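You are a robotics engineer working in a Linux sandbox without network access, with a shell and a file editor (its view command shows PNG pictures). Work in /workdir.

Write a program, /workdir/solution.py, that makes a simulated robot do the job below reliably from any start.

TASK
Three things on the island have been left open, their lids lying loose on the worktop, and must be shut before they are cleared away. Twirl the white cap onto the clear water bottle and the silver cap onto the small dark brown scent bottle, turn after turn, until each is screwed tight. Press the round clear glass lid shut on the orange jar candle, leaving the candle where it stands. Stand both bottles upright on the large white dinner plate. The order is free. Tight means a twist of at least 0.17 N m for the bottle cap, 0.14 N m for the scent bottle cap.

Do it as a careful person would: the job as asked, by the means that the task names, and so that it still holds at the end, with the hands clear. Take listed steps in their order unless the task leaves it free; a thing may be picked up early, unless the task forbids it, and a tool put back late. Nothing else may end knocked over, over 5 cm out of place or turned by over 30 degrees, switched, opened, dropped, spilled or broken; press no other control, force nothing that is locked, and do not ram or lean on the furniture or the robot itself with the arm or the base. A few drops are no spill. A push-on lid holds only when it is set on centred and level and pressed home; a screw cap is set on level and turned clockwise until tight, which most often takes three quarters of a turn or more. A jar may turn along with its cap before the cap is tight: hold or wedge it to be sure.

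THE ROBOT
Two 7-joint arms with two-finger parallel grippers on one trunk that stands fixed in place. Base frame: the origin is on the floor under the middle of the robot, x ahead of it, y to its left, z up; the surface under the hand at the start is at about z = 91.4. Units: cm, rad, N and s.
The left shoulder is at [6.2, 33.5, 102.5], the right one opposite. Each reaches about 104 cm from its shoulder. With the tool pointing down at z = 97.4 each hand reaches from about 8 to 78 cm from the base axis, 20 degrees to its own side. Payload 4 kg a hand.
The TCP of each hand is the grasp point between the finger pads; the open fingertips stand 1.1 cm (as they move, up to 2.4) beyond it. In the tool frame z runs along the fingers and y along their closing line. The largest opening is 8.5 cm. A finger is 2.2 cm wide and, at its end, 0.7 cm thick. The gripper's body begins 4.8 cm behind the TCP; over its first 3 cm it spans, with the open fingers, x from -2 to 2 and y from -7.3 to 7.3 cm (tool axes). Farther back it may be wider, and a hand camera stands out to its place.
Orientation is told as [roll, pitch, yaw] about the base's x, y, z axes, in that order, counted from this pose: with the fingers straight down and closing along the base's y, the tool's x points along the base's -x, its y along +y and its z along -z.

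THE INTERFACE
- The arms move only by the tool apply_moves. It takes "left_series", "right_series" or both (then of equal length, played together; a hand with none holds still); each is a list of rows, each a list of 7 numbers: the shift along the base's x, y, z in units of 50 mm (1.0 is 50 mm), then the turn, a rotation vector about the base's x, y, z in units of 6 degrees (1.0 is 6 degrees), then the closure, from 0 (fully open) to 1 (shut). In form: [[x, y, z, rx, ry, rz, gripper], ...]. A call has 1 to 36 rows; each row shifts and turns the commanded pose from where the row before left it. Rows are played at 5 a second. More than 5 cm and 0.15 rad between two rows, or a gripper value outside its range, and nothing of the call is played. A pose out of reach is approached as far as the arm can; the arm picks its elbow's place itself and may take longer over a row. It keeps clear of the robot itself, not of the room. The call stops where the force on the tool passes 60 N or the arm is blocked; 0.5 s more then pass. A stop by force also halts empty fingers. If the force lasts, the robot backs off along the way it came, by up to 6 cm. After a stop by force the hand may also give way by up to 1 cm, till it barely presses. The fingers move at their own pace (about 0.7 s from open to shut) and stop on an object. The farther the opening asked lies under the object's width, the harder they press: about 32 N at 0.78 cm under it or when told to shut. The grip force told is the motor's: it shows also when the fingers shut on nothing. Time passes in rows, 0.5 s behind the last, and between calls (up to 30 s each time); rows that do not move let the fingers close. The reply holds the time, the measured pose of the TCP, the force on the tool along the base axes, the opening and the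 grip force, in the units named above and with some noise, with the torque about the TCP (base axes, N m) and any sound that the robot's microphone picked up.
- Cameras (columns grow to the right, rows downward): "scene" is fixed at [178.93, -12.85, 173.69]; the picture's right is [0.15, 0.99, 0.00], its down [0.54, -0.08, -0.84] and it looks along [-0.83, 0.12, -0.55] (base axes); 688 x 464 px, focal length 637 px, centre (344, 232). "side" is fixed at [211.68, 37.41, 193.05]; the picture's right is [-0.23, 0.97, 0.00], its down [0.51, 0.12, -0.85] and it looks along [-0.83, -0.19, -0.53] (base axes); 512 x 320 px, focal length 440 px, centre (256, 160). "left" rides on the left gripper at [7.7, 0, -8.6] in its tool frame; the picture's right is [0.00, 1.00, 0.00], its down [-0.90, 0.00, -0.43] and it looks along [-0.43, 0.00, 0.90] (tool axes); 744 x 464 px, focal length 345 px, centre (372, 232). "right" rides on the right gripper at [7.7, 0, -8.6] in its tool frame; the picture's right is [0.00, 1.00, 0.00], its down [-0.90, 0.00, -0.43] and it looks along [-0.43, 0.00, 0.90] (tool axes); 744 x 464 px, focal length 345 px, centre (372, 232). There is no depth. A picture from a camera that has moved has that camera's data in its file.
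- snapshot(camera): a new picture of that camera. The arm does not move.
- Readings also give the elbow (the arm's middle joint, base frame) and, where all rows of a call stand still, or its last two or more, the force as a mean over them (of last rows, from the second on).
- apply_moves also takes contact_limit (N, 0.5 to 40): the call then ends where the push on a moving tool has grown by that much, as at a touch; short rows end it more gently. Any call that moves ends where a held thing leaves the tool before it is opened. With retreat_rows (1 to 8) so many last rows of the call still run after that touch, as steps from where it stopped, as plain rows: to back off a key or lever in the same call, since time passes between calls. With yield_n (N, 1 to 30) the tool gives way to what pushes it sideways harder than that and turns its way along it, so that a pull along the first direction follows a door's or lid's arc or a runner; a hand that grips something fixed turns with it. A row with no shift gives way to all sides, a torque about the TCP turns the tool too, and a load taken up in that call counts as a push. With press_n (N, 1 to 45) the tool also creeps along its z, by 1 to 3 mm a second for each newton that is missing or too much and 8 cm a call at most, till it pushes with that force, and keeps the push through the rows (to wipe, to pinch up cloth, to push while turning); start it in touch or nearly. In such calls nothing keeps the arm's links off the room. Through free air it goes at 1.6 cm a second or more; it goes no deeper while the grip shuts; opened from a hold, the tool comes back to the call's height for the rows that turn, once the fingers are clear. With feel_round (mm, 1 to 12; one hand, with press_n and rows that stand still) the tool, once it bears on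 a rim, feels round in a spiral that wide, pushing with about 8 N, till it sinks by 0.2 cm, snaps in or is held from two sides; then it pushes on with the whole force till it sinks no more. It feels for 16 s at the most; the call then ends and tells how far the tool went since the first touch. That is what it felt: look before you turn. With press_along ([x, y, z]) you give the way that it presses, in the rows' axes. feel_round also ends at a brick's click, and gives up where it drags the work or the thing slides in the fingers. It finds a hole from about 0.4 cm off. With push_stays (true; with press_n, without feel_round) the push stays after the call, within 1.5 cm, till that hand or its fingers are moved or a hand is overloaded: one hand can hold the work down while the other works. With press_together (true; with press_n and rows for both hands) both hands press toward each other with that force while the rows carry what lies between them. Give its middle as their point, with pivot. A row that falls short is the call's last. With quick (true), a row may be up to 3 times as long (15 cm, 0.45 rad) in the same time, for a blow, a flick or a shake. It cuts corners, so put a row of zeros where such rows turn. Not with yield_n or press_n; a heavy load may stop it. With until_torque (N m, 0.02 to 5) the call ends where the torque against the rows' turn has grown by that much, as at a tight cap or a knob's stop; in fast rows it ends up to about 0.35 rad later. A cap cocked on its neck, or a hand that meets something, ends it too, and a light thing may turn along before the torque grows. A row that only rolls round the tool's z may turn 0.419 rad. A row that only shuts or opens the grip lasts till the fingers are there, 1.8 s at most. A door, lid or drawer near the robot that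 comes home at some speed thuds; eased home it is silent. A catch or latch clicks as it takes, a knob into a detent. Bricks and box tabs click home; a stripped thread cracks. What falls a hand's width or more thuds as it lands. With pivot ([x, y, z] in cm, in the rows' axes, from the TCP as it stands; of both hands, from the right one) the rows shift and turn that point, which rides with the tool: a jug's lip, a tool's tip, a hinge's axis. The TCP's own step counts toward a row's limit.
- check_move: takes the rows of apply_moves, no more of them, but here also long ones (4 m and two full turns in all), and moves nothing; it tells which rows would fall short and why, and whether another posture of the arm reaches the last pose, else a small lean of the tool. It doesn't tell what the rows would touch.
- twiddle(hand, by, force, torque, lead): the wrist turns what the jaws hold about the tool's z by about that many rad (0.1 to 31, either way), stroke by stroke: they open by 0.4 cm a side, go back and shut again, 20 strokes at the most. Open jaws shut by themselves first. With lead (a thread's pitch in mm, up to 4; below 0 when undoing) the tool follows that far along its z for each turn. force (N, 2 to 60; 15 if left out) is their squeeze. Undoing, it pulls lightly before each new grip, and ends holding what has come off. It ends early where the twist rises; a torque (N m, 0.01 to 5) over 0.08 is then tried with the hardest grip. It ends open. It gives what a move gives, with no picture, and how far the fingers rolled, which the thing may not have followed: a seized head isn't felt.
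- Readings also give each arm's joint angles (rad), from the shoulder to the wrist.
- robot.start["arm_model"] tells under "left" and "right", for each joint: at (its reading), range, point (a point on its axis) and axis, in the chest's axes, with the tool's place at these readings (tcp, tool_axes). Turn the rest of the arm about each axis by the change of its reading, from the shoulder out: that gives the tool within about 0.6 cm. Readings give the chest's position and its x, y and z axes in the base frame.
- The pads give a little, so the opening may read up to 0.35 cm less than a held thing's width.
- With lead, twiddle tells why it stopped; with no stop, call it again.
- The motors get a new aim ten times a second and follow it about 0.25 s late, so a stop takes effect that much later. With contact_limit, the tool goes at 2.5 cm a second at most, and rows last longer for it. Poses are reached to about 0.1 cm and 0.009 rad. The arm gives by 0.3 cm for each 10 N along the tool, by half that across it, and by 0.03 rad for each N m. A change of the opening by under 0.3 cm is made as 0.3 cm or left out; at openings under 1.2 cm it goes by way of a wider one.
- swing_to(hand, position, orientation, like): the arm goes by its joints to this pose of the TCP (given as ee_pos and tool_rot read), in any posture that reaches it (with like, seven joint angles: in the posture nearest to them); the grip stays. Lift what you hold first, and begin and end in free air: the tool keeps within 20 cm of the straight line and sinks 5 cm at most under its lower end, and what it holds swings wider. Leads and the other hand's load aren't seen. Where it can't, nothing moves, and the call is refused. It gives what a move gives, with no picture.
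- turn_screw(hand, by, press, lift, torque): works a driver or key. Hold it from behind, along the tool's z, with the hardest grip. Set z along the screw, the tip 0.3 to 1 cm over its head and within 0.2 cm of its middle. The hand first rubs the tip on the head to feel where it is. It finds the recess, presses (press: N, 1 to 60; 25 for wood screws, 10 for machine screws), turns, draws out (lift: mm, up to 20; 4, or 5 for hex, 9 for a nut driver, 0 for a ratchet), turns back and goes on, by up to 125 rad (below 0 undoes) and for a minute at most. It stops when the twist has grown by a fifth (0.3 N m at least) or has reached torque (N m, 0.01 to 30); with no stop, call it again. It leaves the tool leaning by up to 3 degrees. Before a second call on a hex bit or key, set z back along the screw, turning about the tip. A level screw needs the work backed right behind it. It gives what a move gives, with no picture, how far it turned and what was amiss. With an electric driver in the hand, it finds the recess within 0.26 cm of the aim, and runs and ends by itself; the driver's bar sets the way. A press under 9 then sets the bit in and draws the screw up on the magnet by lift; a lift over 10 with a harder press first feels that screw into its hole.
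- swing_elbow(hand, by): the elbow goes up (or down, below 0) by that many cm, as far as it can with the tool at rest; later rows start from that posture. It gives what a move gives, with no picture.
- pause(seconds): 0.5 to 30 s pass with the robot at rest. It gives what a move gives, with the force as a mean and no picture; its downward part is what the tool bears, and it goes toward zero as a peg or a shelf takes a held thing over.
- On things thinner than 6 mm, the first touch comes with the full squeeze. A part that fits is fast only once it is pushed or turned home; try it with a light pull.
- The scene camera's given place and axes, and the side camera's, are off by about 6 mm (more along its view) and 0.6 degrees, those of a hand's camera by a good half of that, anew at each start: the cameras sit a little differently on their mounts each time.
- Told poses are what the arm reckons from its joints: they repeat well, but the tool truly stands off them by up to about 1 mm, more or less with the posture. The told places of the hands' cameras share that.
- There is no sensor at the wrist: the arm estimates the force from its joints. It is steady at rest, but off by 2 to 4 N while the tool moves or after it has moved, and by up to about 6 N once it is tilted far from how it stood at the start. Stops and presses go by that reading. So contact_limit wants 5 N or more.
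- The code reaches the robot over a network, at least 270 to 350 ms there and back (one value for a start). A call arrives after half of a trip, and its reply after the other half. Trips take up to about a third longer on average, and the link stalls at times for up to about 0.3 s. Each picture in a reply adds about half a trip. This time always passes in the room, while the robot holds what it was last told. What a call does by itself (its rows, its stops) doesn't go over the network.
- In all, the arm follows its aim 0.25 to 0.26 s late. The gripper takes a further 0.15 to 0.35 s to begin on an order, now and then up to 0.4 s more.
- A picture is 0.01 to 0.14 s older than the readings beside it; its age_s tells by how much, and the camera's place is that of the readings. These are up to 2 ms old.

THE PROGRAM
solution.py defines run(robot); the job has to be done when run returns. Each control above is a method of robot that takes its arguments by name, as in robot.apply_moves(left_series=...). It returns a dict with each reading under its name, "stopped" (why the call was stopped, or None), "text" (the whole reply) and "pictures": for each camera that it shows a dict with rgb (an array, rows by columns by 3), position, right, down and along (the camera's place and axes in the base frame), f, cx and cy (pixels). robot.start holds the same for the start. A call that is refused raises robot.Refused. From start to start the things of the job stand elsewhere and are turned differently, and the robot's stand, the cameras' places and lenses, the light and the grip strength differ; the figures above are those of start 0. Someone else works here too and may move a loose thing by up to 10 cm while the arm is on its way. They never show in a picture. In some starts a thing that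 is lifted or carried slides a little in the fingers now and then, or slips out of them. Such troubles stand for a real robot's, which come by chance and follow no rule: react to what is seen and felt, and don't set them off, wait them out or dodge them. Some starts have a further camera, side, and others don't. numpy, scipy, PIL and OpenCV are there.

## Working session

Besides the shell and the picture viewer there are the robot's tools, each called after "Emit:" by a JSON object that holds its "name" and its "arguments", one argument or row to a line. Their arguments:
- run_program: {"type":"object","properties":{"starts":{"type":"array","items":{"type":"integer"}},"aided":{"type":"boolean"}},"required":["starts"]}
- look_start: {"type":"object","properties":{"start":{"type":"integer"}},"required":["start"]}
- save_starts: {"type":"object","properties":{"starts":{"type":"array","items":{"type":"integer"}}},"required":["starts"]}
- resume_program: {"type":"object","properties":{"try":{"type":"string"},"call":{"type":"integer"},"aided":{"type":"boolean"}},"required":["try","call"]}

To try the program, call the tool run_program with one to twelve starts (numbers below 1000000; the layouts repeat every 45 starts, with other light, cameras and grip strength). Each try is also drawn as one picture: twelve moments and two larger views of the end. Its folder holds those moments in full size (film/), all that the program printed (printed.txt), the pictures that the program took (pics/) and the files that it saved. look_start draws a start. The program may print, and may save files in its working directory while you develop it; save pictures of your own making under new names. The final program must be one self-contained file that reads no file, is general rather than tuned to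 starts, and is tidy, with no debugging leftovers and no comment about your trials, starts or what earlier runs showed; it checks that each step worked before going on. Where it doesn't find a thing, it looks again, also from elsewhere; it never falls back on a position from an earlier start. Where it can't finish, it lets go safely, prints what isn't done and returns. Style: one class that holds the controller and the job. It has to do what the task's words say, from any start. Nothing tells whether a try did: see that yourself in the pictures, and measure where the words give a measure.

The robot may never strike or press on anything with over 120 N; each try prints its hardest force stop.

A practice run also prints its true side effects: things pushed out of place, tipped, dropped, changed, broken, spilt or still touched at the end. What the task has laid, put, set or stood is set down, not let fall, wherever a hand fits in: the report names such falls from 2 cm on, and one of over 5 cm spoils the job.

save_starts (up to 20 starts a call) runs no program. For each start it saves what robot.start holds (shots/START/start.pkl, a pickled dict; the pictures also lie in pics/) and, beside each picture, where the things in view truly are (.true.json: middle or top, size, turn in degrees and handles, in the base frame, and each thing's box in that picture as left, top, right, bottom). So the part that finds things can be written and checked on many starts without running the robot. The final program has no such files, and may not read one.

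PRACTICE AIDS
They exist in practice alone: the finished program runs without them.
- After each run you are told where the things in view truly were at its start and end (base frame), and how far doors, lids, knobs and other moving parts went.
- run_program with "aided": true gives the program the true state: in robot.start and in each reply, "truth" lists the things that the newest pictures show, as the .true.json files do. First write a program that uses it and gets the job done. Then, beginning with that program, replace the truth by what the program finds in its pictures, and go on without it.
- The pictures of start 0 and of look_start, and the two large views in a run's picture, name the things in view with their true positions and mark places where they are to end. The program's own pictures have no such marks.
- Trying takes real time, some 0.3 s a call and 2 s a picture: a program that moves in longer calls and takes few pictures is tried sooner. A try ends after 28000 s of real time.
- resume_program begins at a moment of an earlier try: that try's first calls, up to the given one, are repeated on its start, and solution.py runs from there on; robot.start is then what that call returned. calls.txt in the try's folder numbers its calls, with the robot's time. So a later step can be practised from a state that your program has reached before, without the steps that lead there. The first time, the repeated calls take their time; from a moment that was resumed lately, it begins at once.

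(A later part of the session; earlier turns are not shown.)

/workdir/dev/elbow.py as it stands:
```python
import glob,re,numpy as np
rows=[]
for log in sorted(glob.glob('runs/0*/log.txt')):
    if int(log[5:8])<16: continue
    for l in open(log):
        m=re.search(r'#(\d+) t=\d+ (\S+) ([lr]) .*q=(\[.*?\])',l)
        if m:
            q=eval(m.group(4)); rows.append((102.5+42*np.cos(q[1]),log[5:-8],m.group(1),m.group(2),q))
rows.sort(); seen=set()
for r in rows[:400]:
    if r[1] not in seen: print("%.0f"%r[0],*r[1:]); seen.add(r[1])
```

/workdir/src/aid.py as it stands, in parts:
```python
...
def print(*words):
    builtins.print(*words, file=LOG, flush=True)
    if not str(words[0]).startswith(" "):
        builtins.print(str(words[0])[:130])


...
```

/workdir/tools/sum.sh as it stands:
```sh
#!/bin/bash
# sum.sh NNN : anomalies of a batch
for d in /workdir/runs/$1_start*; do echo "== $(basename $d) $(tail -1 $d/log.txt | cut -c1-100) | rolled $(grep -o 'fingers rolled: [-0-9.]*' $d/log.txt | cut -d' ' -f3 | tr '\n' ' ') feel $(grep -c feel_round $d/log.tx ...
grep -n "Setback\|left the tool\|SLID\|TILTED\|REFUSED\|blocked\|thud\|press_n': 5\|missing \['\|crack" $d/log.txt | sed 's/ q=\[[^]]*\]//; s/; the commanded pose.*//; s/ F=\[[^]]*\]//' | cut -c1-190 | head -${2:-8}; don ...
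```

Emit:
{"name": "run_program", "arguments": {
  "starts": [144,101,102,103,104,105,106,107,108,109,110,111],
  "aided": true
}}

```text
start 144: the program ran to its end; ended at 584 s after 242 calls; force stops 0; side effects: none; picture: runs/027_start144/film.png
truly, at the start (base frame, cm): room scent bottle middle [49.9, 0.7, 97.6], turned -135.0 degrees; jar candle middle [58.5, -15.4, 97.1], turned -58.0 degrees; dinner plate middle [81.7, 25.5, 92.6], turned 138.0 degrees; water bottle middle [48.7, -30.8, 100.5], turned 69.0 degrees; scent bottle cap middle [43.6, 20.0, 92.2], turned -90.0 degrees; bottle cap middle [43.6, -20.0, 92.0], turned -90.0 degrees
truly, at the end (base frame, cm): room scent bottle middle [78.2, 24.8, 98.2], turned 131.0 degrees; jar candle middle [58.5, -15.4, 97.1], turned -58.0 degrees; dinner plate middle [81.7, 25.5, 92.6], turned 138.0 degrees; water bottle middle [86.1, 24.3, 101.2], turned -179.0 degrees; candle lid middle [58.5, -15.4, 102.7], turned -83.0 degrees
truly, parts that move: spray button slides from 0 (shut) to 3 (open) mm: -0 at the start, -0 to -0 on the way, -0 at the end; spray head slides from 0 (shut) to 70 (open) mm: -0 at the start, -0 to -0 on the way, -0 at the end
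Setback: the right hand did not arrive: stopped in row 5 (right hand): the held thing left the tool; the commanded pose is now the
Setback: the right hand does not hold the water bottle as it should.
Setback: the left hand does not hold the scent bottle as it should.
The job is done.

start 101: the program ran to its end; ended at 464 s after 184 calls; force stops 0; side effects: none; picture: runs/027_start101/film.png
truly, at the start (base frame, cm): room scent bottle middle [53.7, -3.9, 97.6], turned -156.0 degrees; jar candle middle [47.8, -16.8, 97.1], turned 86.0 degrees; dinner plate middle [87.7, 2.6, 92.6], turned 91.0 degrees; water bottle middle [64.2, -35.2, 100.5], turned 107.0 degrees; scent bottle cap middle [39.3, 10.0, 92.2], turned -90.0 degrees; bottle cap middle [39.3, -30.0, 92.0], turned -90.0 degrees
truly, at the end (base frame, cm): room scent bottle middle [90.3, 0.6, 98.2], turned -39.0 degrees; jar candle middle [47.8, -16.8, 97.1], turned 87.0 degrees; dinner plate middle [87.7, 2.6, 92.6], turned 91.0 degrees; water bottle middle [83.2, 4.2, 101.2], turned -163.0 degrees; bottle cap middle [83.2, 4.2, 110.0], turned 84.0 degrees; candle lid middle [47.8, -16.8, 102.8], turned -26.0 degrees; scent bottle cap middle [90.3, 0.6, 103.9], turned 51.0 degrees
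truly, parts that move: spray button slides from 0 (shut) to 3 (open) mm: -0 at the start, -0 to -0 on the way, -0 at the end; spray head slides from 0 (shut) to 70 (open) mm: -0 at the start, -0 to -0 on the way, -0 at the end
The job is done.

start 102: the program ran to its end; ended at 424 s after 168 calls; force stops 0; side effects: none; picture: runs/027_start102/film.png
truly, at the start (base frame, cm): room scent bottle middle [44.5, -4.8, 97.6], turned -159.0 degrees; jar candle middle [62.6, -2.9, 97.1], turned 174.0 degrees; dinner plate middle [69.1, 30.8, 92.6], turned -81.0 degrees; water bottle middle [38.0, -29.9, 100.5], turned 139.0 degrees; bottle cap middle [40.3, -20.0, 92.0], turned -90.0 degrees; scent bottle cap middle [40.3, 20.0, 92.2], turned -90.0 degrees
truly, at the end (base frame, cm): room scent bottle middle [65.4, 30.4, 98.2], turned 135.0 degrees; jar candle middle [62.6, -2.9, 97.1], turned 174.0 degrees; dinner plate middle [69.1, 30.8, 92.6], turned -81.0 degrees; water bottle middle [73.1, 29.6, 101.2], turned -89.0 degrees; candle lid middle [62.6, -2.9, 102.8], turned -87.0 degrees
truly, parts that move: spray button slides from 0 (shut) to 3 (open) mm: -0 at the start, -0 to -0 on the way, -0 at the end; spray head slides from 0 (shut) to 70 (open) mm: -0 at the start, -0 to -0 on the way, -0 at the end
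The job is done.

start 103: the program ran to its end; ended at 436 s after 183 calls; force stops 0; side effects: none; picture: runs/027_start103/film.png
truly, at the start (base frame, cm): room scent bottle middle [57.6, -5.6, 97.6], turned -178.0 degrees; jar candle middle [79.0, -26.3, 97.1], turned 96.0 degrees; dinner plate middle [99.6, 12.8, 92.6], turned 9.0 degrees; water bottle middle [58.1, -15.5, 100.5], turned -47.0 degrees; scent bottle cap middle [60.1, 0.0, 92.2], turned -90.0 degrees
truly, at the end (base frame, cm): room scent bottle middle [96.1, 13.1, 98.2], turned 167.0 degrees; jar candle middle [79.0, -26.3, 97.1], turned 96.0 degrees; dinner plate middle [99.6, 12.8, 92.6], turned 9.0 degrees; water bottle middle [103.9, 10.7, 101.2], turned -76.0 degrees; candle lid middle [79.0, -26.3, 102.8], turned -78.0 degrees
truly, parts that move: spray button slides from 0 (shut) to 3 (open) mm: -0 at the start, -0 to -0 on the way, -0 at the end; spray head slides from 0 (shut) to 70 (open) mm: -0 at the start, -0 to -0 on the way, -0 at the end
The job is done.

start 104: the program ran to its end; ended at 496 s after 191 calls; force stops 0; side effects: none; picture: runs/027_start104/film.png
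truly, at the start (base frame, cm): room scent bottle middle [43.6, 1.6, 97.6], turned 153.0 degrees; jar candle middle [95.2, -16.7, 97.1], turned -47.0 degrees; dinner plate middle [85.1, 9.4, 92.6], turned 21.0 degrees; water bottle middle [48.2, -15.5, 100.5], turned 106.0 degrees; scent bottle cap middle [44.3, 10.0, 92.2], turned -90.0 degrees; bottle cap middle [44.3, -30.0, 92.0], turned -90.0 degrees
truly, at the end (base frame, cm): room scent bottle middle [81.6, 9.5, 98.2], turned 163.0 degrees; jar candle middle [95.2, -16.7, 97.1], turned -47.0 degrees; dinner plate middle [85.1, 9.4, 92.6], turned 21.0 degrees; water bottle middle [88.9, 6.9, 101.2], turned 109.0 degrees; bottle cap middle [88.9, 6.9, 110.0], turned 22.0 degrees; scent bottle cap middle [81.6, 9.5, 103.9], turned 51.0 degrees; candle lid middle [95.2, -16.7, 102.7], turned -85.0 degrees
truly, parts that move: spray button slides from 0 (shut) to 3 (open) mm: -0 at the start, -0 to -0 on the way, -0 at the end
Setback: the right hand did not arrive: stopped in row 7 (right hand): the held thing left the tool; the commanded pose is now the
The job is done.

start 105: the program ran to its end; ended at 447 s after 179 calls; force stops 0; side effects: none; picture: runs/027_start105/film.png
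truly, at the start (base frame, cm): room scent bottle middle [79.2, -2.2, 97.6], turned 60.0 degrees; jar candle middle [71.9, -14.4, 97.1], turned -18.0 degrees; dinner plate middle [76.7, 22.9, 92.6], turned -53.0 degrees; water bottle middle [49.8, -26.1, 100.5], turned 93.0 degrees; scent bottle cap middle [47.0, 4.5, 92.2], turned -90.0 degrees; bottle cap middle [47.0, -35.5, 92.0], turned -90.0 degrees
truly, at the end (base frame, cm): room scent bottle middle [73.0, 22.6, 98.2], turned 79.0 degrees; jar candle middle [71.9, -14.4, 97.1], turned -18.0 degrees; dinner plate middle [76.7, 22.9, 92.6], turned -53.0 degrees; water bottle middle [80.7, 21.3, 101.2], turned 134.0 degrees; candle lid middle [71.9, -14.4, 102.7], turned -76.0 degrees; bottle cap middle [80.8, 21.3, 110.0], turned 113.0 degrees; scent bottle cap middle [73.0, 22.6, 103.9], turned 23.0 degrees
truly, parts that move: spray head slides from 0 (shut) to 70 (open) mm: -0 at the start, -0 to -0 on the way, -0 at the end; spray button slides from 0 (shut) to 3 (open) mm: -0 at the start, -0 to -0 on the way, -0 at the end
The job is done.

start 106: the program ran to its end; ended at 350 s after 138 calls; force stops 0; side effects: none; picture: runs/027_start106/film.png
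truly, at the start (base frame, cm): room scent bottle middle [37.8, 3.8, 97.6], turned 169.0 degrees; jar candle middle [66.3, -7.1, 97.1], turned -117.0 degrees; dinner plate middle [55.6, 27.0, 92.6], turned 10.0 degrees; water bottle middle [49.4, -34.0, 100.5], turned -77.0 degrees; bottle cap middle [27.4, -25.0, 92.0], turned -90.0 degrees; scent bottle cap middle [27.4, 15.0, 92.2], turned -90.0 degrees
truly, at the end (base frame, cm): room scent bottle middle [51.9, 26.7, 98.2], turned -133.0 degrees; jar candle middle [66.3, -7.1, 97.1], turned -117.0 degrees; dinner plate middle [55.6, 27.0, 92.6], turned 10.0 degrees; water bottle middle [59.7, 25.4, 101.2], turned -29.0 degrees; candle lid middle [66.3, -7.1, 102.7], turned -88.0 degrees; bottle cap middle [59.7, 25.4, 110.0], turned 29.0 degrees
truly, parts that move: spray head slides from 0 (shut) to 70 (open) mm: -0 at the start, -0 to -0 on the way, -0 at the end; spray button slides from 0 (shut) to 3 (open) mm: -0 at the start, -0 to -0 on the way, -0 at the end; right base unit door turns from 0 (shut) to 108 (open) degrees: 0 at the start, 0 to 0 on the way, 0 at the end; left base unit door turns from 0 (shut) to 108 (open) degrees: 0 at the start, 0 to 0 on the way, 0 at the end
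The job is done.

start 107: the program ran to its end; ended at 443 s after 188 calls; force stops 0; side effects: none; picture: runs/027_start107/film.png
truly, at the start (base frame, cm): room scent bottle middle [33.8, -4.1, 97.6], turned -55.0 degrees; jar candle middle [60.3, -6.8, 97.1], turned 161.0 degrees; dinner plate middle [74.9, 21.7, 92.6], turned -151.0 degrees; water bottle middle [41.4, -16.4, 100.5], turned 70.0 degrees; scent bottle cap middle [28.5, 10.0, 92.2], turned -90.0 degrees; bottle cap middle [28.5, -30.0, 92.0], turned -90.0 degrees
truly, at the end (base frame, cm): room scent bottle middle [71.0, 21.6, 98.2], turned -158.0 degrees; jar candle middle [60.3, -6.8, 97.1], turned 161.0 degrees; dinner plate middle [74.9, 21.7, 92.6], turned -151.0 degrees; water bottle middle [79.0, 19.7, 101.2], turned 168.0 degrees; candle lid middle [60.3, -6.8, 102.8], turned -98.0 degrees; bottle cap middle [79.0, 19.7, 110.0], turned 116.0 degrees; scent bottle cap middle [71.0, 21.6, 103.9], turned -77.0 degrees
truly, parts that move: spray button slides from 0 (shut) to 3 (open) mm: -0 at the start, -0 to -0 on the way, -0 at the end; spray head slides from 0 (shut) to 70 (open) mm: -0 at the start, -0 to -0 on the way, -0 at the end
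The job is done.

start 108: the program ran to its end; ended at 366 s after 144 calls; force stops 0; side effects: none; picture: runs/027_start108/film.png
truly, at the start (base frame, cm): room scent bottle middle [53.0, 3.6, 97.6], turned -129.0 degrees; jar candle middle [90.3, -15.6, 97.1], turned 3.0 degrees; dinner plate middle [85.4, 22.2, 92.6], turned 105.0 degrees; water bottle middle [46.4, -19.9, 100.5], turned 109.0 degrees; scent bottle cap middle [60.3, 20.0, 92.2], turned -90.0 degrees; bottle cap middle [60.3, -20.0, 92.0], turned -90.0 degrees
truly, at the end (base frame, cm): room scent bottle middle [81.5, 21.7, 98.2], turned -145.0 degrees; jar candle middle [90.3, -15.6, 97.1], turned 3.0 degrees; dinner plate middle [85.4, 22.2, 92.6], turned 105.0 degrees; water bottle middle [89.1, 20.5, 101.2], turned 147.0 degrees; candle lid middle [90.3, -15.6, 102.7], turned -89.0 degrees; paper towel middle [93.7, -35.7, 107.1], its own corners [[100.0, -35.9, 93.9], [86.5, -33.8, 93.3], [95.5, -44.1, 116.3], [99.8, -35.8, 121.4]], 20% lying open; bottle cap middle [89.1, 20.5, 110.0], turned 42.0 degrees
truly, parts that move: spray head slides from 0 (shut) to 70 (open) mm: -0 at the start, -0 to -0 on the way, -0 at the end; tap spout turns from 0 (shut) to 90 (open) degrees: -31.3 at the start, -31.3 to -31.3 on the way, -31.3 at the end; spray button slides from 0 (shut) to 3 (open) mm: -0 at the start, -0 to -0 on the way, -0 at the end
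The job is done.

start 109: the program ran to its end; ended at 483 s after 192 calls; force stops 0; side effects: none; picture: runs/027_start109/film.png
truly, at the start (base frame, cm): room scent bottle middle [48.7, -13.9, 97.6], turned -52.0 degrees; jar candle middle [89.6, -22.9, 97.1], turned -82.0 degrees; dinner plate middle [97.9, 22.6, 92.6], turned 127.0 degrees; water bottle middle [69.8, -8.5, 100.5], turned -100.0 degrees; scent bottle cap middle [58.5, 10.0, 92.2], turned -90.0 degrees; bottle cap middle [58.5, -30.0, 92.0], turned -90.0 degrees
truly, at the end (base frame, cm): room scent bottle middle [94.1, 22.0, 98.2], turned -8.0 degrees; jar candle middle [89.8, -22.9, 97.1], turned -82.0 degrees; dinner plate middle [97.9, 22.6, 92.6], turned 127.0 degrees; water bottle middle [101.9, 21.1, 101.2], turned -90.0 degrees; candle lid middle [89.8, -22.9, 102.7], turned -87.0 degrees
truly, parts that move: spray button slides from 0 (shut) to 3 (open) mm: -0 at the start, -0 to -0 on the way, -0 at the end; spray head slides from 0 (shut) to 70 (open) mm: -0 at the start, -0 to -0 on the way, -0 at the end
The job is done.

start 110: the program ran to its end; ended at 411 s after 164 calls; force stops 0; side effects: none; picture: runs/027_start110/film.png
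truly, at the start (base frame, cm): room scent bottle middle [55.5, 0.2, 97.6], turned 66.0 degrees; jar candle middle [93.1, -4.4, 97.1], turned -59.0 degrees; dinner plate middle [82.6, 27.4, 92.6], turned 153.0 degrees; water bottle middle [58.4, 12.3, 100.5], turned 136.0 degrees; scent bottle cap middle [52.0, 21.1, 92.2], turned -90.0 degrees; bottle cap middle [52.0, -18.9, 92.0], turned -90.0 degrees
truly, at the end (base frame, cm): room scent bottle middle [79.1, 26.9, 98.2], turned 40.0 degrees; jar candle middle [93.1, -4.4, 97.1], turned -59.0 degrees; dinner plate middle [82.6, 27.4, 92.6], turned 153.0 degrees; water bottle middle [86.9, 26.2, 101.2], turned -178.0 degrees; candle lid middle [93.1, -4.4, 102.7], turned -79.0 degrees
truly, parts that move: spray head slides from 0 (shut) to 70 (open) mm: -0 at the start, -0 to -0 on the way, -0 at the end; spray button slides from 0 (shut) to 3 (open) mm: -0 at the start, -0 to -0 on the way, -0 at the end
The job is done.

start 111: the program ran to its end; ended at 445 s after 183 calls; force stops 0; side effects: none; picture: runs/027_start111/film.png
truly, at the start (base frame, cm): room scent bottle middle [80.2, -4.1, 97.6], turned -53.0 degrees; jar candle middle [89.4, -21.9, 97.1], turned 118.0 degrees; dinner plate middle [92.9, 25.3, 92.6], turned 124.0 degrees; water bottle middle [61.9, 6.4, 100.5], turned -85.0 degrees; scent bottle cap middle [53.6, 15.0, 92.2], turned -90.0 degrees; bottle cap middle [53.6, -25.0, 92.0], turned -90.0 degrees
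truly, at the end (base frame, cm): room scent bottle middle [89.0, 24.9, 98.2], turned -9.0 degrees; jar candle middle [89.4, -21.9, 97.1], turned 118.0 degrees; dinner plate middle [92.9, 25.3, 92.6], turned 124.0 degrees; water bottle middle [97.0, 23.8, 101.2], turned -70.0 degrees; candle lid middle [89.4, -21.9, 102.7], turned -89.0 degrees
truly, parts that move: spray button slides from 0 (shut) to 3 (open) mm: -0 at the start, -0 to -0 on the way, -0 at the end; spray head slides from 0 (shut) to 70 (open) mm: -0 at the start, -0 to -0 on the way, -0 at the end
The job is done.
```

```bash
cd /workdir; tools/sum.sh 027 12; grep -l "leant\|was blocked" runs/027*/log.txt; grep -c "keep_elbow_up" runs/027*/log.txt; python dev/elbow.py | head
```

```text
== 027_start101 The job is done. | rolled 4.73 4.381  feel 0 surveys 2
== 027_start102 The job is done. | rolled 4.538 4.712  feel 0 surveys 2
== 027_start103 The job is done. | rolled 4.538 4.538  feel 0 surveys 2
== 027_start104 The job is done. | rolled 4.538 4.433  feel 0 surveys 3
93:  #99 t=283 deliver/carry r  p=[49.08, -0.57, 103.76] w=3.41 gf=0 stopped in row 7 (right hand): the held thing left the tool
94:Setback: the right hand did not arrive: stopped in row 7 (right hand): the held thing left the tool
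== 027_start105 The job is done. | rolled 4.381 4.433  feel 0 surveys 2
== 027_start106 The job is done. | rolled 4.538 4.608  feel 0 surveys 2
== 027_start107 The job is done. | rolled 4.363 4.625  feel 0 surveys 2
== 027_start108 The job is done. | rolled 4.381 4.712  feel 0 surveys 2
== 027_start109 The job is done. | rolled 4.817 4.538  feel 0 surveys 2
71:   SLID scent bottle 2.68
72:   SLID scent bottle 2.68
== 027_start110 The job is done. | rolled 4.538 7.243  feel 0 surveys 2
== 027_start111 The job is done. | rolled 4.538 4.712  feel 0 surveys 2
== 027_start144 The job is done. | rolled 4.381 4.451  feel 0 surveys 5
24:  #21 t=59 deliver/carry r  p=[48.42, -30.04, 117.12] w=2.08 gf=0 stopped in row 5 (right hand): the held thing left the tool
25:Setback: the right hand did not arrive: stopped in row 5 (right hand): the held thing left the tool
53:Setback: the right hand does not hold the water bottle as it should.
127:Setback: the left hand does not hold the scent bottle as it should.
runs/027_start101/log.txt:0
runs/027_start102/log.txt:0
runs/027_start103/log.txt:0
runs/027_start104/log.txt:0
runs/027_start105/log.txt:0
runs/027_start106/log.txt:0
runs/027_start107/log.txt:0
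runs/027_start108/log.txt:0
runs/027_start109/log.txt:0
runs/027_start110/log.txt:0
runs/027_start111/log.txt:0
runs/027_start144/log.txt:0
97 025_start99 166 set_lid_on/carry [-1.0, 1.7, -1.7, 1.9, -0.6, -0.3, 0.8]
114 016_start32 59 touch_down/lower [0.4, 1.3, 0.2, 0.6, -1.6, -0.4, 1.2]
114 021_start68 65 touch_down/lower [-0.3, 1.3, -0.8, 1.0, 0.9, -0.2, -0.1]
114 024_start77 66 deliver/carry [0.3, 1.3, -0.2, 0.5, -1.5, -0.5, 1.6]
114 025_start96 157 set_lid_on/carry [-0.9, 1.3, -1.0, 1.4, -1.2, 0.7, 0.9]
114 027_start103 70 touch_down/lower [0.2, 1.3, -0.1, 0.6, -0.1, -0.1, 0.2]
118 016_start30 70 cap_bottle/take [0.3, 1.2, -0.1, 1.0, -1.4, 1.4, 2.1]
118 016_start37 40 touch_down/lower [-0.0, 1.2, -0.4, 0.9, 1.2, -0.4, -0.7]
118 019_start30 74 cap_bottle/take [0.2, 1.2, -0.0, 0.9, -1.3, 1.6, 2.1]
118 019_start44 66 touch_down/lower [0.5, 1.2, 0.2, 0.8, -1.8, -1.2, 1.2]
```

View /workdir/runs/027_start144/film.png

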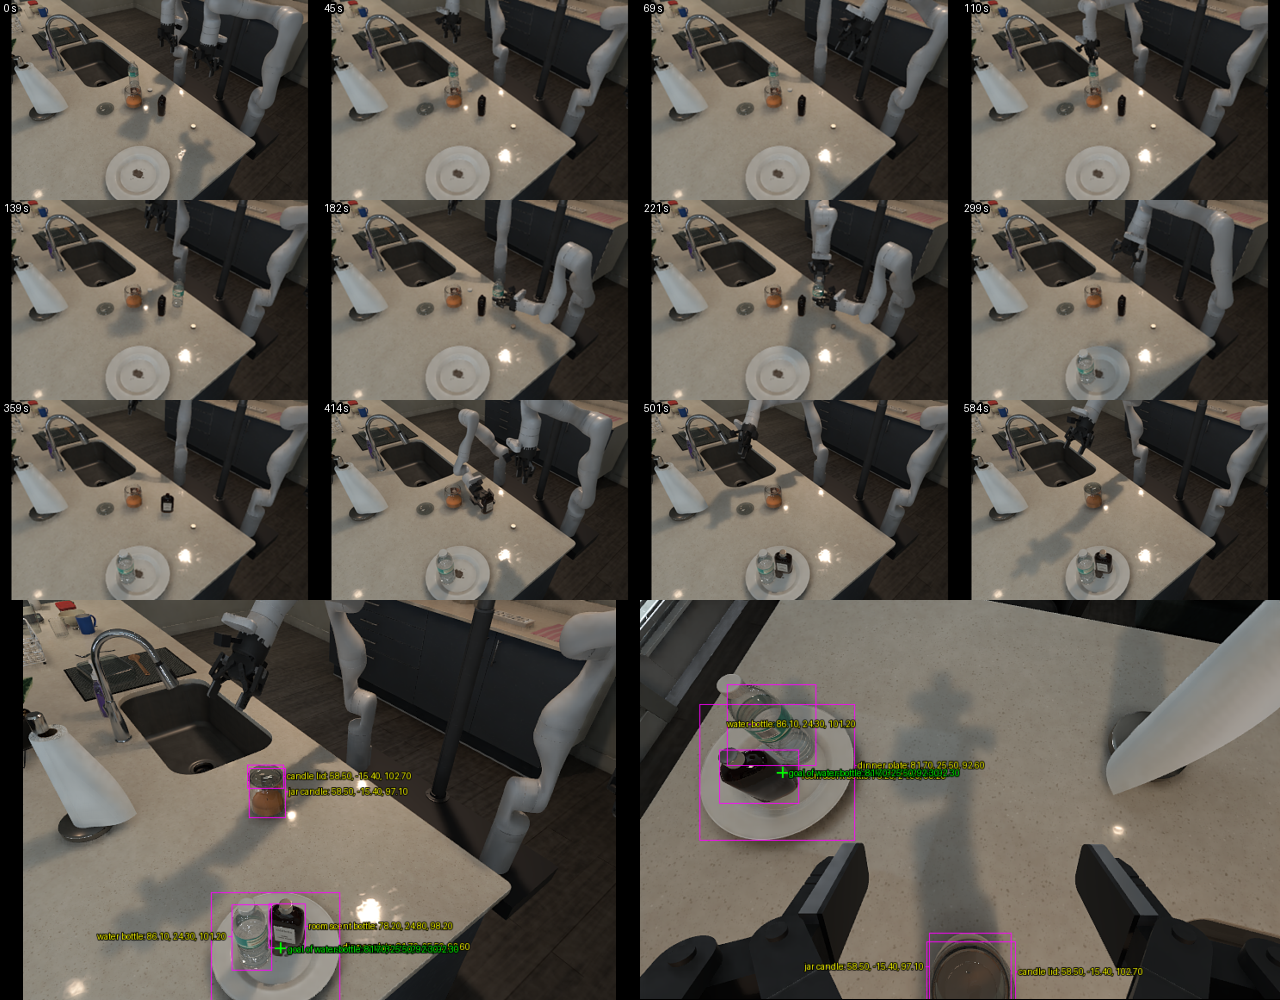

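```bash
cd /workdir; sed 's/ q=\[[^]]*\]//' runs/027_start144/log.txt | sed -n '14,66p;112,140p' | cut -c1-220
```

```text
   missing [] 19s
  #10 t=45 take/fly r  p=[48.64, -30.59, 124.4] w=8.51 gf=0 F=[0.6, 0.6, 2.2]  (49s)
  #11 t=47 take/set_jaws r  p=[48.68, -30.64, 124.27] w=5.81 gf=0 F=[0.6, 0.3, 1.5]  (8s)
  #14 t=49 move/take r  p=[48.56, -30.56, 113.84] w=5.84 gf=0 F=[2.0, 1.1, 3.1]  (5s)
   saw water bottle [48.8, -30.6, 91.4] s=1.36 err=[0.05, 0.15, 0.0]
  #16 t=52 move/take r  p=[48.77, -30.66, 110.59] w=5.81 gf=0 F=[-1.0, 1.2, 4.5]  (6s)
  #17 t=53 take/settle r  p=[48.75, -30.69, 110.36] w=5.81 gf=0 F=[-0.3, 1.3, 4.3]  (3s)
  #18 t=54 shut_on/set_jaws r  p=[48.74, -30.69, 110.35] w=2.71 gf=0 F=[-0.3, 1.3, 4.3]  (3s)
  #19 t=56 shut_on/set_jaws r  p=[48.74, -30.69, 110.36] w=2.64 gf=8 F=[-0.3, 1.4, 4.3]  (9s)
  #20 t=57 shut_on/set_jaws r  p=[48.74, -30.69, 110.36] w=2.67 gf=24 F=[-0.4, 1.4, 4.2]  (7s)
  #21 t=59 deliver/carry r  p=[48.42, -30.04, 117.12] w=2.08 gf=0 F=[0.6, 2.0, 1.6] stopped in row 5 (right hand): the held thing left the tool; the commanded pose is now the measured one (8s)
Setback: the right hand did not arrive: stopped in row 5 (right hand): the held thing left the tool; the commanded pose is now the measured one.
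  #22 t=60 let_go/set_jaws r  p=[48.41, -30.09, 117.12] w=5.81 gf=0 F=[0.9, 2.3, 2.1]  (4s)
  #23 t=62 put_down/let_go r  p=[48.42, -30.06, 120.66] w=5.81 gf=0 F=[1.1, 2.4, 0.7]  (7s)
  #24 t=65 fly/swing r  p=[29.14, -60.6, 128.38] w=5.81 gf=0 F=[3.0, -0.2, 3.3]  (8s)
  #25 t=69 fly/swing l  p=[42.01, 18.01, 134.0] w=8.51 gf=0 F=[0.0, -0.4, -1.3]  (11s)
  #27 t=72 survey/fly l  p=[67.99, 12.0, 131.01] w=8.51 gf=0 F=[-0.3, -1.7, 2.0]  (5s)
  #29 t=76 fly/swing l  p=[29.13, 60.54, 128.44] w=8.51 gf=0 F=[0.1, 0.2, 0.3]  (14s)
  #30 t=80 fly/swing r  p=[42.01, -17.96, 133.94] w=5.81 gf=0 F=[-0.1, -1.0, 2.6]  (7s)
  #31 t=82 survey/set_jaws r  p=[42.04, -18.0, 133.94] w=8.48 gf=0 F=[-0.1, -1.1, 2.6]  (2s)
  #33 t=85 survey/fly r  p=[67.9, -12.06, 131.15] w=8.48 gf=0 F=[-1.4, 0.2, 2.6]  (4s)
   mounts {'left': [-0.2, 0.13, -0.68, 0.02, -0.24, -0.09], 'right': [-0.48, 0.13, 0.1, 0.22, -0.02, 0.27], 'scene': [0.21, 0.09, -0.08, -0.07, -0.41, -0.02]}
   found dinner plate [81.6, 25.6, 91.4] s=1.17 err=[-0.05, 0.15, 0.0]
   found jar candle [58.5, -15.2, 91.4] s=1.26 err=[0.0, 0.2, 0.0]
   found scent bottle [50.0, 0.8, 91.4] s=1.05 err=[0.05, 0.15, 0.0] yaw err 0
   found water bottle [48.6, -30.6, 91.4] s=1.22 err=[0.0, 0.3, 0.0]
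   found glass lid [74.8, -19.7, 91.4] s=1.24 err=[-0.2, 0.3, 0.0]
   found white cap [43.6, -19.8, 91.4] s=1.27 err=[-0.05, 0.25, 0.0]
   found silver cap [43.4, 20.0, 91.4] s=1.11 err=[-0.15, 0.05, 0.0]
   missing [] 10s
  #35 t=100 take/fly r  p=[48.55, -30.55, 124.48] w=8.48 gf=0 F=[1.1, 1.0, 0.7]  (17s)
  #36 t=102 take/set_jaws r  p=[48.68, -30.53, 124.37] w=5.81 gf=0 F=[0.0, 0.2, 1.7]  (4s)
  #39 t=105 move/take r  p=[48.52, -30.62, 113.8] w=5.81 gf=0 F=[-0.6, 0.6, 2.7]  (4s)
   saw water bottle [48.6, -30.7, 91.4] s=1.37 err=[0.05, 0.2, 0.0]
  #41 t=107 move/take r  p=[48.69, -30.71, 110.58] w=5.81 gf=0 F=[0.9, 0.0, 1.1]  (3s)
  #42 t=108 take/settle r  p=[48.68, -30.73, 110.44] w=5.81 gf=0 F=[0.8, 0.1, 1.8]  (2s)
  #43 t=110 shut_on/set_jaws r  p=[48.67, -30.72, 110.44] w=2.81 gf=0 F=[0.8, 0.1, 1.7]  (3s)
  #44 t=111 shut_on/set_jaws r  p=[48.67, -30.72, 110.44] w=2.64 gf=17 F=[0.8, 0.1, 1.8]  (5s)
  #45 t=117 deliver/carry r  p=[38.35, 1.44, 117.01] w=2.61 gf=8 F=[0.9, 1.2, 3.3]  (17s)
Setback: the right hand does not hold the water bottle as it should.
  #46 t=118 let_go/set_jaws r  p=[38.34, 1.44, 117.05] w=5.78 gf=0 F=[0.6, 1.5, 4.0]  (11s)
  #47 t=120 put_down/let_go r  p=[38.31, 1.44, 120.56] w=5.78 gf=0 F=[1.5, 3.1, 0.4]  (11s)
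  #48 t=124 fly/swing r  p=[29.1, -60.56, 128.42] w=5.78 gf=0 F=[2.9, 1.1, 1.8]  (49s)
  #49 t=129 fly/swing l  p=[41.95, 17.97, 134.0] w=8.51 gf=0 F=[0.8, -2.2, 0.4]  (40s)
  #51 t=131 survey/fly l  p=[68.05, 12.05, 131.03] w=8.51 gf=0 F=[-1.4, -0.4, 0.1]  (21s)
  #53 t=136 fly/swing l  p=[29.12, 60.56, 128.37] w=8.51 gf=0 F=[2.1, -0.7, -0.7]  (27s)
  #54 t=139 fly/swing r  p=[41.94, -17.99, 133.96] w=5.78 gf=0 F=[0.2, -0.9, 1.8]  (20s)
  #55 t=141 survey/set_jaws r  p=[42.03, -18.02, 134.04] w=8.51 gf=0 F=[0.4, -1.1, 1.2]  (8s)
  #57 t=144 survey/fly r  p=[67.98, -12.09, 130.99] w=8.51 gf=0 F=[-0.3, 0.3, 1.5]  (13s)
   mounts {'left': [-0.2, 0.13, -0.68, 0.02, -0.24, -0.09], 'right': [-0.48, 0.13, 0.1, 0.22, -0.02, 0.27], 'scene': [0.21, 0.09, -0.08, -0.07, -0.41, -0.02]}
   found dinner plate [81.6, 25.7, 91.4] s=1.15 err=[-0.05, 0.2, 0.0]
   found jar candle [58.6, -15.2, 91.4] s=1.25 err=[0.05, 0.15, 0.0]
   found scent bottle [50.0, 0.9, 91.4] s=1.08 err=[0.05, 0.2, 0.0] yaw err 2
   slide water bottle 0.20 err [-0.25, 0.03, -0.18]
  #104 t=275 deliver/carry l  p=[85.73, 24.1, 104.82] w=5.78 gf=17 F=[-0.2, -0.6, 0.5]  (11s)
   slide water bottle 0.00 err [-0.32, -0.19, -0.18]
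  #107 t=282 touch_down/lower l {'contact_limit': 6.0} p=[85.79, 24.15, 98.7] w=5.78 gf=17 F=[-1.2, -0.2, -1.0] stopped in row 22 (left hand): touch (19s)
  #108 t=283 let_go/set_jaws l  p=[85.78, 24.17, 98.65] w=8.51 gf=0 F=[-0.5, -0.7, -1.0]  (5s)
  #109 t=286 deliver/let_go l  p=[77.72, 24.95, 100.18] w=8.51 gf=0 F=[-1.0, -1.8, -1.8]  (4s)
   saw water bottle [85.6, 24.1, 92.0] s=0.63 err=[-0.53, -0.19, 0.0]
  #111 t=288 deliver/rise l  p=[77.77, 25.02, 124.32] w=8.51 gf=0 F=[-1.3, -0.7, -1.1]  (3s)
  #112 t=299 fly/swing l  p=[49.92, 0.85, 124.46] w=8.51 gf=0 F=[2.2, -0.7, -0.2]  (14s)
  #113 t=301 take/set_jaws l  p=[49.93, 0.87, 124.36] w=7.42 gf=0 F=[0.8, -1.0, 0.4]  (3s)
  #116 t=304 move/take l  p=[49.93, 0.97, 107.2] w=7.42 gf=0 F=[-1.0, 0.1, -0.9]  (3s)
   saw scent bottle [49.9, 0.7, 91.4] s=1.27 err=[0.0, 0.05, 0.0] yaw err -1
  #118 t=306 move/take l  p=[49.91, 0.73, 100.13] w=7.42 gf=0 F=[0.6, 0.5, 1.4]  (3s)
  #119 t=308 shut_on/set_jaws l  p=[49.9, 0.74, 100.12] w=4.46 gf=43 F=[0.2, 0.3, 1.8]  (2s)
  #120 t=311 deliver/carry l  p=[46.49, 1.22, 103.23] w=3.83 gf=23 F=[2.8, -1.5, 5.1]  (5s)
Setback: the left hand does not hold the scent bottle as it should.
  #121 t=314 clear_hands/put_down l  p=[46.36, 1.34, 103.31] w=3.70 gf=16 F=[1.2, -1.6, 6.0]  (4s)
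  #122 t=315 touch_down/lower l {'contact_limit': 6.0} p=[46.36, 1.34, 103.4] w=3.63 gf=13 F=[0.5, -2.3, -1.2] stopped in row 3 (left hand): touch (2s)
  #123 t=316 let_go/set_jaws l  p=[46.36, 1.43, 103.29] w=7.49 gf=0 F=[-0.1, -1.9, -0.2]  (3s)
  #124 t=318 put_down/let_go l  p=[46.32, 1.4, 110.34] w=7.49 gf=0 F=[1.3, -0.5, 0.7]  (5s)
  #125 t=320 clear_hands/rise l  p=[46.35, 1.37, 124.47] w=7.49 gf=0 F=[1.0, -0.6, -0.7]  (5s)
  #126 t=323 survey/fly l  p=[42.09, 17.99, 133.87] w=7.49 gf=0 F=[1.1, 0.2, -0.2]  (5s)
  #127 t=325 fly/swing l  p=[42.03, 18.06, 133.99] w=7.49 gf=0 F=[0.7, -0.1, -0.3]  (4s)
  #128 t=326 survey/set_jaws l  p=[42.02, 18.06, 134.0] w=8.48 gf=0 F=[0.7, 0.0, -0.3]  (3s)
  #130 t=330 survey/fly l  p=[67.97, 11.98, 131.13] w=8.48 gf=0 F=[2.6, -0.6, -1.2]  (7s)
  #132 t=335 fly/swing l  p=[29.2, 60.55, 128.38] w=8.48 gf=0 F=[0.2, -1.1, -0.9]  (12s)
  #133 t=339 fly/swing r  p=[42.02, -17.96, 133.99] w=4.72 gf=0 F=[0.1, -1.4, -0.4]  (11s)
  #134 t=340 survey/set_jaws r  p=[42.04, -17.99, 133.96] w=8.51 gf=0 F=[-0.1, -1.4, -0.5]  (6s)
  #136 t=343 survey/fly r  p=[68.0, -12.0, 130.99] w=8.51 gf=0 F=[-0.7, 1.5, 0.4]  (9s)
```

```bash
cd /workdir; sed 's/ q=\[[^]]*\]//' runs/027_start110/log.txt | grep -n -B22 -A6 "rolled: 7.243" | cut -c1-260
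```

```text
68-  #71 t=199 fly/swing r  p=[52.13, -7.19, 124.41] w=4.62 gf=0 F=[-1.6, 1.1, 1.8]  (13s)
69-  #72 t=200 take/set_jaws r  p=[52.11, -7.21, 124.42] w=7.45 gf=0 F=[-2.0, 1.5, 1.4]  (3s)
70-  #75 t=204 cap_bottle/take r  p=[52.06, -7.4, 98.35] w=7.45 gf=0 F=[-2.3, 0.9, 1.9]  (4s)
71-   saw scent bottle [55.5, 0.1, 91.4] s=1.11 err=[-0.05, -0.1, 0.0] yaw err 0
72-  #77 t=206 cap_bottle/take r  p=[55.44, 0.22, 96.95] w=7.45 gf=0 F=[-3.3, -0.5, 1.1]  (4s)
73-  #78 t=207 take/settle r  p=[55.51, 0.07, 97.03] w=7.45 gf=0 F=[-3.7, -0.1, 1.4]  (2s)
74-  #79 t=208 take/settle r  p=[55.41, 0.1, 96.9] w=7.45 gf=0 F=[-3.4, 0.0, 1.6]  (2s)
75-  #80 t=210 shut_on/set_jaws r  p=[55.43, 0.09, 96.91] w=4.45 gf=38 F=[-2.8, 0.0, 1.9]  (2s)
76-  #81 t=214 take/fly l  p=[51.78, 21.11, 124.49] w=8.53 gf=0 F=[0.3, 0.0, -0.5]  (6s)
77-  #82 t=216 fly/swing l  p=[51.81, 20.99, 124.34] w=8.53 gf=0 F=[-0.5, 2.3, 0.1]  (5s)
78-  #83 t=218 take/set_jaws l  p=[51.8, 21.0, 124.36] w=4.49 gf=0 F=[-0.6, 2.3, 0.1]  (2s)
79-  #86 t=222 cap_bottle/take l  p=[51.78, 21.02, 97.47] w=4.52 gf=0 F=[-0.5, 1.8, 0.2]  (4s)
80-   saw silver cap [52.0, 21.2, 91.4] s=1.38 err=[-0.05, 0.05, 0.0]
81-  #88 t=224 cap_bottle/take l  p=[51.95, 21.13, 94.11] w=4.49 gf=0 F=[-0.3, 0.4, 2.0]  (3s)
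82-  #89 t=225 shut_on/set_jaws l  p=[51.95, 21.12, 94.14] w=2.69 gf=35 F=[-0.4, 0.4, 1.9]  (3s)
83-  #90 t=229 cap_bottle/carry l  p=[52.85, 1.83, 109.5] w=2.65 gf=35 F=[-1.2, 1.8, -1.0]  (10s)
84-   slide silver cap -0.16 err [-0.03, -0.07, -0.08]
85-   saw scent bottle [55.3, 0.4, 91.4] s=0.96 err=[-0.08, 0.17, -0.01] yaw err 2
86-  #92 t=232 set_cap_on/carry l  p=[55.39, 0.3, 107.76] w=2.65 gf=35 F=[-0.9, 0.2, -0.2]  (5s)
87-  #93 t=233 try_neck/carry l  p=[55.35, 0.21, 106.99] w=2.65 gf=34 F=[-0.8, -0.5, -0.7]  (3s)
88-  #94 t=234 try_neck/settle l  p=[55.28, 0.34, 106.85] w=2.65 gf=35 F=[0.2, 0.0, 0.0]  (2s)
89-  #95 t=237 try_neck/lower l {'contact_limit': 6.0} p=[55.31, 0.26, 105.21] w=2.65 gf=35 F=[0.6, 0.4, -0.6] stopped in row 9 (left hand): touch (6s)
90:  #96 t=279 cap_bottle/twirl l {'by': 12.0, 'torque': 0.29000000000000004, 'lead': 3.0} p=[55.34, 0.21, 104.97] w=4.05 gf=0 F=[0.4, 0.5, 0.0] fingers rolled: 7.243; strokes: 5; stopped: the twist at the wrist rose to the torque asked for (109s)
91-  #97 t=280 shut_a_bottle/cap_bottle l  p=[55.37, 0.12, 108.87] w=4.05 gf=0 F=[0.2, 1.3, 0.7]  (3s)
92-  #98 t=282 fly/rise l  p=[55.39, 0.13, 124.49] w=4.05 gf=0 F=[-0.6, 0.9, 0.1]  (3s)
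93-  #99 t=287 fly/swing l  p=[29.19, 60.51, 128.39] w=4.05 gf=0 F=[1.7, 0.8, 1.0]  (10s)
94-  #100 t=290 deliver/carry r  p=[68.44, 14.9, 103.61] w=4.39 gf=38 F=[-2.7, 1.9, -1.5]  (8s)
95-   slide scent bottle -0.10 err [-0.05, -0.18, 0.1]
96-  #103 t=294 deliver/carry r  p=[78.99, 26.82, 103.57] w=4.39 gf=37 F=[-2.2, 2.2, -1.3]  (9s)
```

```bash
cd /workdir; cat > dev/grips.py <<'E'
import glob,re,collections
for log in sorted(glob.glob('runs/0*/log.txt')):
    if int(log[5:8])<16: continue
    L=[l for l in open(log)]
    for i,l in enumerate(L):
        if l.startswith('Setback') and ('hold' in l or 'left the tool' in l):
            prev=[x for x in L[:i] if x.startswith('  #')][-1]
            nxt=[x for x in L[i:] if x.startswith('  #')][:2]
            f=lambda x: re.sub(r' F=.*','',x).strip()
            print(log[5:-8], l[9:60].strip(), '\n    ', f(prev), '\n    ', ' | '.join(map(f,nxt)))
E
python dev/grips.py | cut -c1-220; echo; echo neck grips; grep -h -A1 "shut_on/set_jaws" runs/01[6-9]*/log.txt runs/02*/log.txt | grep -E "p=\[[^]]*, 11[01]\.[0-9]*\] w=2\.[0-9]" | sed 's/ F=.*//' | head -60
```

```text
016_start32 the right hand did not arrive: stopped in row 12 (r 
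     #132 t=369 set_lid_on/carry r  p=[82.64, -19.19, 104.23] w=0.00 gf=25 
     #133 t=370 _run_code/clear_hands r  p=[79.74, -19.73, 104.32] w=0.00 gf=25 | #134 t=372 clear_hands/rise r  p=[79.67, -19.68, 124.28] w=0.00 gf=25
016_start32 the right hand did not arrive: stopped in row 5 (ri 
     #164 t=441 set_lid_on/carry r  p=[76.76, -17.12, 101.23] w=0.00 gf=24 
     #165 t=443 _run_code/clear_hands r  p=[73.77, -17.58, 101.29] w=0.00 gf=24 | #166 t=446 clear_hands/rise r  p=[73.76, -17.59, 124.27] w=0.00 gf=23
016_start39 the right hand does not hold the water bottle as it 
     #18 t=53 shut_on/set_jaws r  p=[36.71, -20.33, 110.42] w=2.39 gf=26 
     #19 t=54 let_go/set_jaws r  p=[36.71, -20.33, 110.43] w=5.88 gf=0 | #20 t=55 put_down/let_go r  p=[36.69, -20.37, 113.95] w=5.88 gf=0
016_start39 the right hand does not hold the water bottle as it 
     #40 t=102 shut_on/set_jaws r  p=[36.68, -20.27, 110.48] w=2.44 gf=26 
     #41 t=103 let_go/set_jaws r  p=[36.68, -20.27, 110.48] w=5.88 gf=0 | #42 t=105 put_down/let_go r  p=[36.64, -20.33, 114.03] w=5.88 gf=0
016_start39 the right hand does not hold the water bottle as it 
     #63 t=154 shut_on/set_jaws r  p=[36.67, -20.39, 110.46] w=2.44 gf=33 
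     #64 t=156 let_go/set_jaws r  p=[36.67, -20.39, 110.46] w=5.88 gf=0 | #65 t=157 put_down/let_go r  p=[36.59, -20.39, 113.91] w=5.88 gf=0
019_start33 the right hand did not arrive: stopped in row 7 (ri 
     #117 t=317 set_lid_on/carry r  p=[70.02, -25.66, 98.29] w=0.00 gf=33 
     #118 t=318 _run_code/clear_hands r  p=[67.06, -26.01, 98.78] w=0.00 gf=34 | #119 t=321 clear_hands/rise r  p=[67.1, -25.98, 124.24] w=0.00 gf=34
019_start39 the right hand does not hold the water bottle as it 
     #20 t=55 squeeze_lightly/set_jaws r  p=[36.75, -20.34, 110.53] w=2.44 gf=32 
     #21 t=56 let_go/set_jaws r  p=[36.75, -20.34, 110.53] w=5.88 gf=0 | #22 t=58 put_down/let_go r  p=[36.73, -20.35, 114.02] w=5.88 gf=0
019_start39 the right hand does not hold the water bottle as it 
     #45 t=112 squeeze_lightly/set_jaws r  p=[36.63, -20.26, 110.52] w=2.39 gf=26 
     #46 t=113 let_go/set_jaws r  p=[36.63, -20.26, 110.51] w=5.88 gf=0 | #47 t=115 put_down/let_go r  p=[36.57, -20.29, 114.04] w=5.88 gf=0
019_start39 the right hand does not hold the water bottle as it 
     #70 t=171 squeeze_lightly/set_jaws r  p=[36.64, -20.32, 110.48] w=2.39 gf=26 
     #71 t=172 let_go/set_jaws r  p=[36.64, -20.32, 110.47] w=5.88 gf=0 | #72 t=174 put_down/let_go r  p=[36.57, -20.33, 114.06] w=5.88 gf=0
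019_start62 the right hand did not arrive: stopped in row 7 (ri 
     #122 t=349 set_lid_on/carry r  p=[70.13, -30.22, 98.39] w=0.00 gf=20 
     #123 t=350 _run_code/clear_hands r  p=[67.1, -30.38, 98.73] w=0.00 gf=20 | #124 t=352 clear_hands/rise r  p=[67.11, -30.38, 124.42] w=0.00 gf=19
020_start69 the right hand did not arrive: stopped in row 19 (r 
     #187 t=558 set_lid_on/carry r  p=[55.39, -5.65, 106.79] w=0.00 gf=24 
     #188 t=560 _run_code/clear_hands r  p=[52.38, -5.49, 106.88] w=0.00 gf=24 | #189 t=561 clear_hands/rise r  p=[52.33, -5.4, 124.32] w=0.00 gf=24
020_start72 the right hand did not arrive: stopped in row 9 (ri 
     #156 t=443 set_lid_on/carry r  p=[69.69, -30.27, 99.59] w=0.00 gf=17 
     #157 t=445 _run_code/clear_hands r  p=[66.67, -30.39, 99.67] w=0.00 gf=16 | #158 t=447 clear_hands/rise r  p=[66.61, -30.44, 124.43] w=0.00 gf=16
020_start76 the right hand did not arrive: stopped in row 15 (r 
     #76 t=218 cap_bottle/carry r  p=[52.42, -8.96, 107.16] w=2.11 gf=0 
     #77 t=219 let_go/set_jaws r  p=[52.42, -8.96, 107.17] w=4.92 gf=0 | #78 t=220 put_down/let_go r  p=[52.4, -8.99, 110.69] w=4.92 gf=0
024_start83 the right hand did not arrive: stopped in row 8 (ri 
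     #197 t=508 set_lid_on/carry r  p=[68.5, -10.54, 102.18] w=0.00 gf=24 
     #198 t=509 _run_code/clear_hands r  p=[65.51, -11.17, 102.15] w=0.00 gf=23 | #199 t=512 clear_hands/rise r  p=[65.65, -11.19, 124.38] w=0.00 gf=23
025_start99 the right hand did not arrive: stopped in row 8 (ri 
     #116 t=324 deliver/carry r  p=[50.63, 3.99, 103.72] w=6.10 gf=1 
     #117 t=325 let_go/set_jaws r  p=[50.63, 3.97, 103.74] w=8.51 gf=1 | #118 t=327 put_down/let_go r  p=[49.19, -3.83, 105.24] w=8.51 gf=0
027_start104 the right hand did not arrive: stopped in row 7 (ri 
     #99 t=283 deliver/carry r  p=[49.08, -0.57, 103.76] w=3.41 gf=0 
     #100 t=284 let_go/set_jaws r  p=[49.04, -0.54, 103.8] w=7.44 gf=0 | #101 t=287 put_down/let_go r  p=[49.93, -8.57, 105.26] w=7.44 gf=0
027_start144 the right hand did not arrive: stopped in row 5 (ri 
     #21 t=59 deliver/carry r  p=[48.42, -30.04, 117.12] w=2.08 gf=0 
     #22 t=60 let_go/set_jaws r  p=[48.41, -30.09, 117.12] w=5.81 gf=0 | #23 t=62 put_down/let_go r  p=[48.42, -30.06, 120.66] w=5.81 gf=0
027_start144 the right hand does not hold the water bottle as it 
     #45 t=117 deliver/carry r  p=[38.35, 1.44, 117.01] w=2.61 gf=8 
     #46 t=118 let_go/set_jaws r  p=[38.34, 1.44, 117.05] w=5.78 gf=0 | #47 t=120 put_down/let_go r  p=[38.31, 1.44, 120.56] w=5.78 gf=0
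027_start144 the left hand does not hold the scent bottle as it 
     #120 t=311 deliver/carry l  p=[46.49, 1.22, 103.23] w=3.83 gf=23 
     #121 t=314 clear_hands/put_down l  p=[46.36, 1.34, 103.31] w=3.70 gf=16 | #122 t=315 touch_down/lower l {'contact_limit': 6.0} p=[46.36, 1.34, 103.4] w=3.63 gf=13

neck grips
  #18 t=51 shut_on/set_jaws r  p=[59.12, -9.45, 110.39] w=2.68 gf=22
  #18 t=51 shut_on/set_jaws r  p=[43.44, -14.71, 110.48] w=2.69 gf=30
  #18 t=53 shut_on/set_jaws r  p=[36.71, -20.33, 110.42] w=2.39 gf=26
  #40 t=102 shut_on/set_jaws r  p=[36.68, -20.27, 110.48] w=2.44 gf=26
  #63 t=154 shut_on/set_jaws r  p=[36.67, -20.39, 110.46] w=2.44 gf=33
  #18 t=58 shut_on/set_jaws r  p=[43.49, -14.65, 110.38] w=2.73 gf=0
  #19 t=60 shut_on/set_jaws r  p=[43.49, -14.65, 110.38] w=2.67 gf=9
  #20 t=62 shut_on/set_jaws r  p=[43.49, -14.65, 110.38] w=2.67 gf=18
  #18 t=60 shut_on/set_jaws r  p=[36.59, -20.24, 110.42] w=2.71 gf=0
  #19 t=61 shut_on/set_jaws r  p=[36.59, -20.24, 110.43] w=2.59 gf=4
  #20 t=62 shut_on/set_jaws r  p=[36.58, -20.24, 110.43] w=2.52 gf=13
  #21 t=64 shut_on/set_jaws r  p=[36.58, -20.24, 110.43] w=2.47 gf=22
  #19 t=68 shut_on/set_jaws l  p=[44.52, -2.42, 110.34] w=2.72 gf=0
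  #20 t=69 shut_on/set_jaws l  p=[44.52, -2.42, 110.34] w=2.67 gf=12
  #21 t=71 shut_on/set_jaws l  p=[44.52, -2.42, 110.34] w=2.67 gf=26
  #18 t=62 shut_on/set_jaws r  p=[48.81, -30.91, 110.4] w=2.74 gf=0
  #19 t=63 shut_on/set_jaws r  p=[48.82, -30.92, 110.4] w=2.63 gf=7
  #20 t=65 shut_on/set_jaws r  p=[48.81, -30.92, 110.41] w=2.63 gf=22
  #77 t=212 shut_on/set_jaws r  p=[64.34, -35.1, 110.38] w=2.73 gf=1
  #78 t=213 shut_on/set_jaws r  p=[64.33, -35.1, 110.43] w=2.62 gf=6
  #79 t=214 shut_on/set_jaws r  p=[64.32, -35.1, 110.43] w=2.55 gf=15
  #80 t=216 shut_on/set_jaws r  p=[64.32, -35.1, 110.44] w=2.52 gf=27
  #19 t=62 shut_on/set_jaws r  p=[37.98, -30.0, 110.45] w=2.72 gf=0
  #20 t=64 shut_on/set_jaws r  p=[37.98, -30.0, 110.45] w=2.69 gf=11
  #21 t=66 shut_on/set_jaws r  p=[37.98, -30.0, 110.46] w=2.69 gf=32
  #19 t=58 shut_on/set_jaws l  p=[58.41, 12.34, 110.4] w=2.72 gf=0
  #20 t=60 shut_on/set_jaws l  p=[58.41, 12.34, 110.4] w=2.65 gf=7
  #21 t=61 shut_on/set_jaws l  p=[58.41, 12.34, 110.41] w=2.65 gf=19
  #18 t=54 shut_on/set_jaws r  p=[48.74, -30.69, 110.35] w=2.71 gf=0
  #19 t=56 shut_on/set_jaws r  p=[48.74, -30.69, 110.36] w=2.64 gf=8
  #20 t=57 shut_on/set_jaws r  p=[48.74, -30.69, 110.36] w=2.67 gf=24
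  #43 t=110 shut_on/set_jaws r  p=[48.67, -30.72, 110.44] w=2.81 gf=0
  #44 t=111 shut_on/set_jaws r  p=[48.67, -30.72, 110.44] w=2.64 gf=17
```

```bash
cd /workdir; echo white cap widths; grep -h "shut_on/set_jaws\|cap_bottle/carry" runs/02*/log.txt | grep -oE "w=3\.[0-9]+ gf=[0-9]+" | sort | uniq -c | sort -k2 | awk '{print $2}' | uniq -c; echo empty forces; grep -h "let_go/set_jaws\|take/set_jaws\|left the tool" runs/02*/log.txt | grep -v "w=0.0" | grep -oE "gf=[0-9]+" | sort | uniq -c; echo body; grep -h "deliver/carry" runs/02*/log.txt | grep -oE "w=5\.[0-9]+ gf=[0-9]+" | awk '{print $2}' | sort | uniq -c
```

```text
white cap widths
      3 w=3.07
      1 w=3.08
      4 w=3.11
     13 w=3.12
      7 w=3.13
      7 w=3.14
     10 w=3.15
      8 w=3.16
     10 w=3.17
empty forces
    411 gf=0
      2 gf=1
body
      5 gf=14
      6 gf=15
     10 gf=16
     12 gf=17
     26 gf=18
     12 gf=19
      9 gf=20
      3 gf=21
      9 gf=22
     10 gf=23
      4 gf=24
      4 gf=25
      2 gf=26
```

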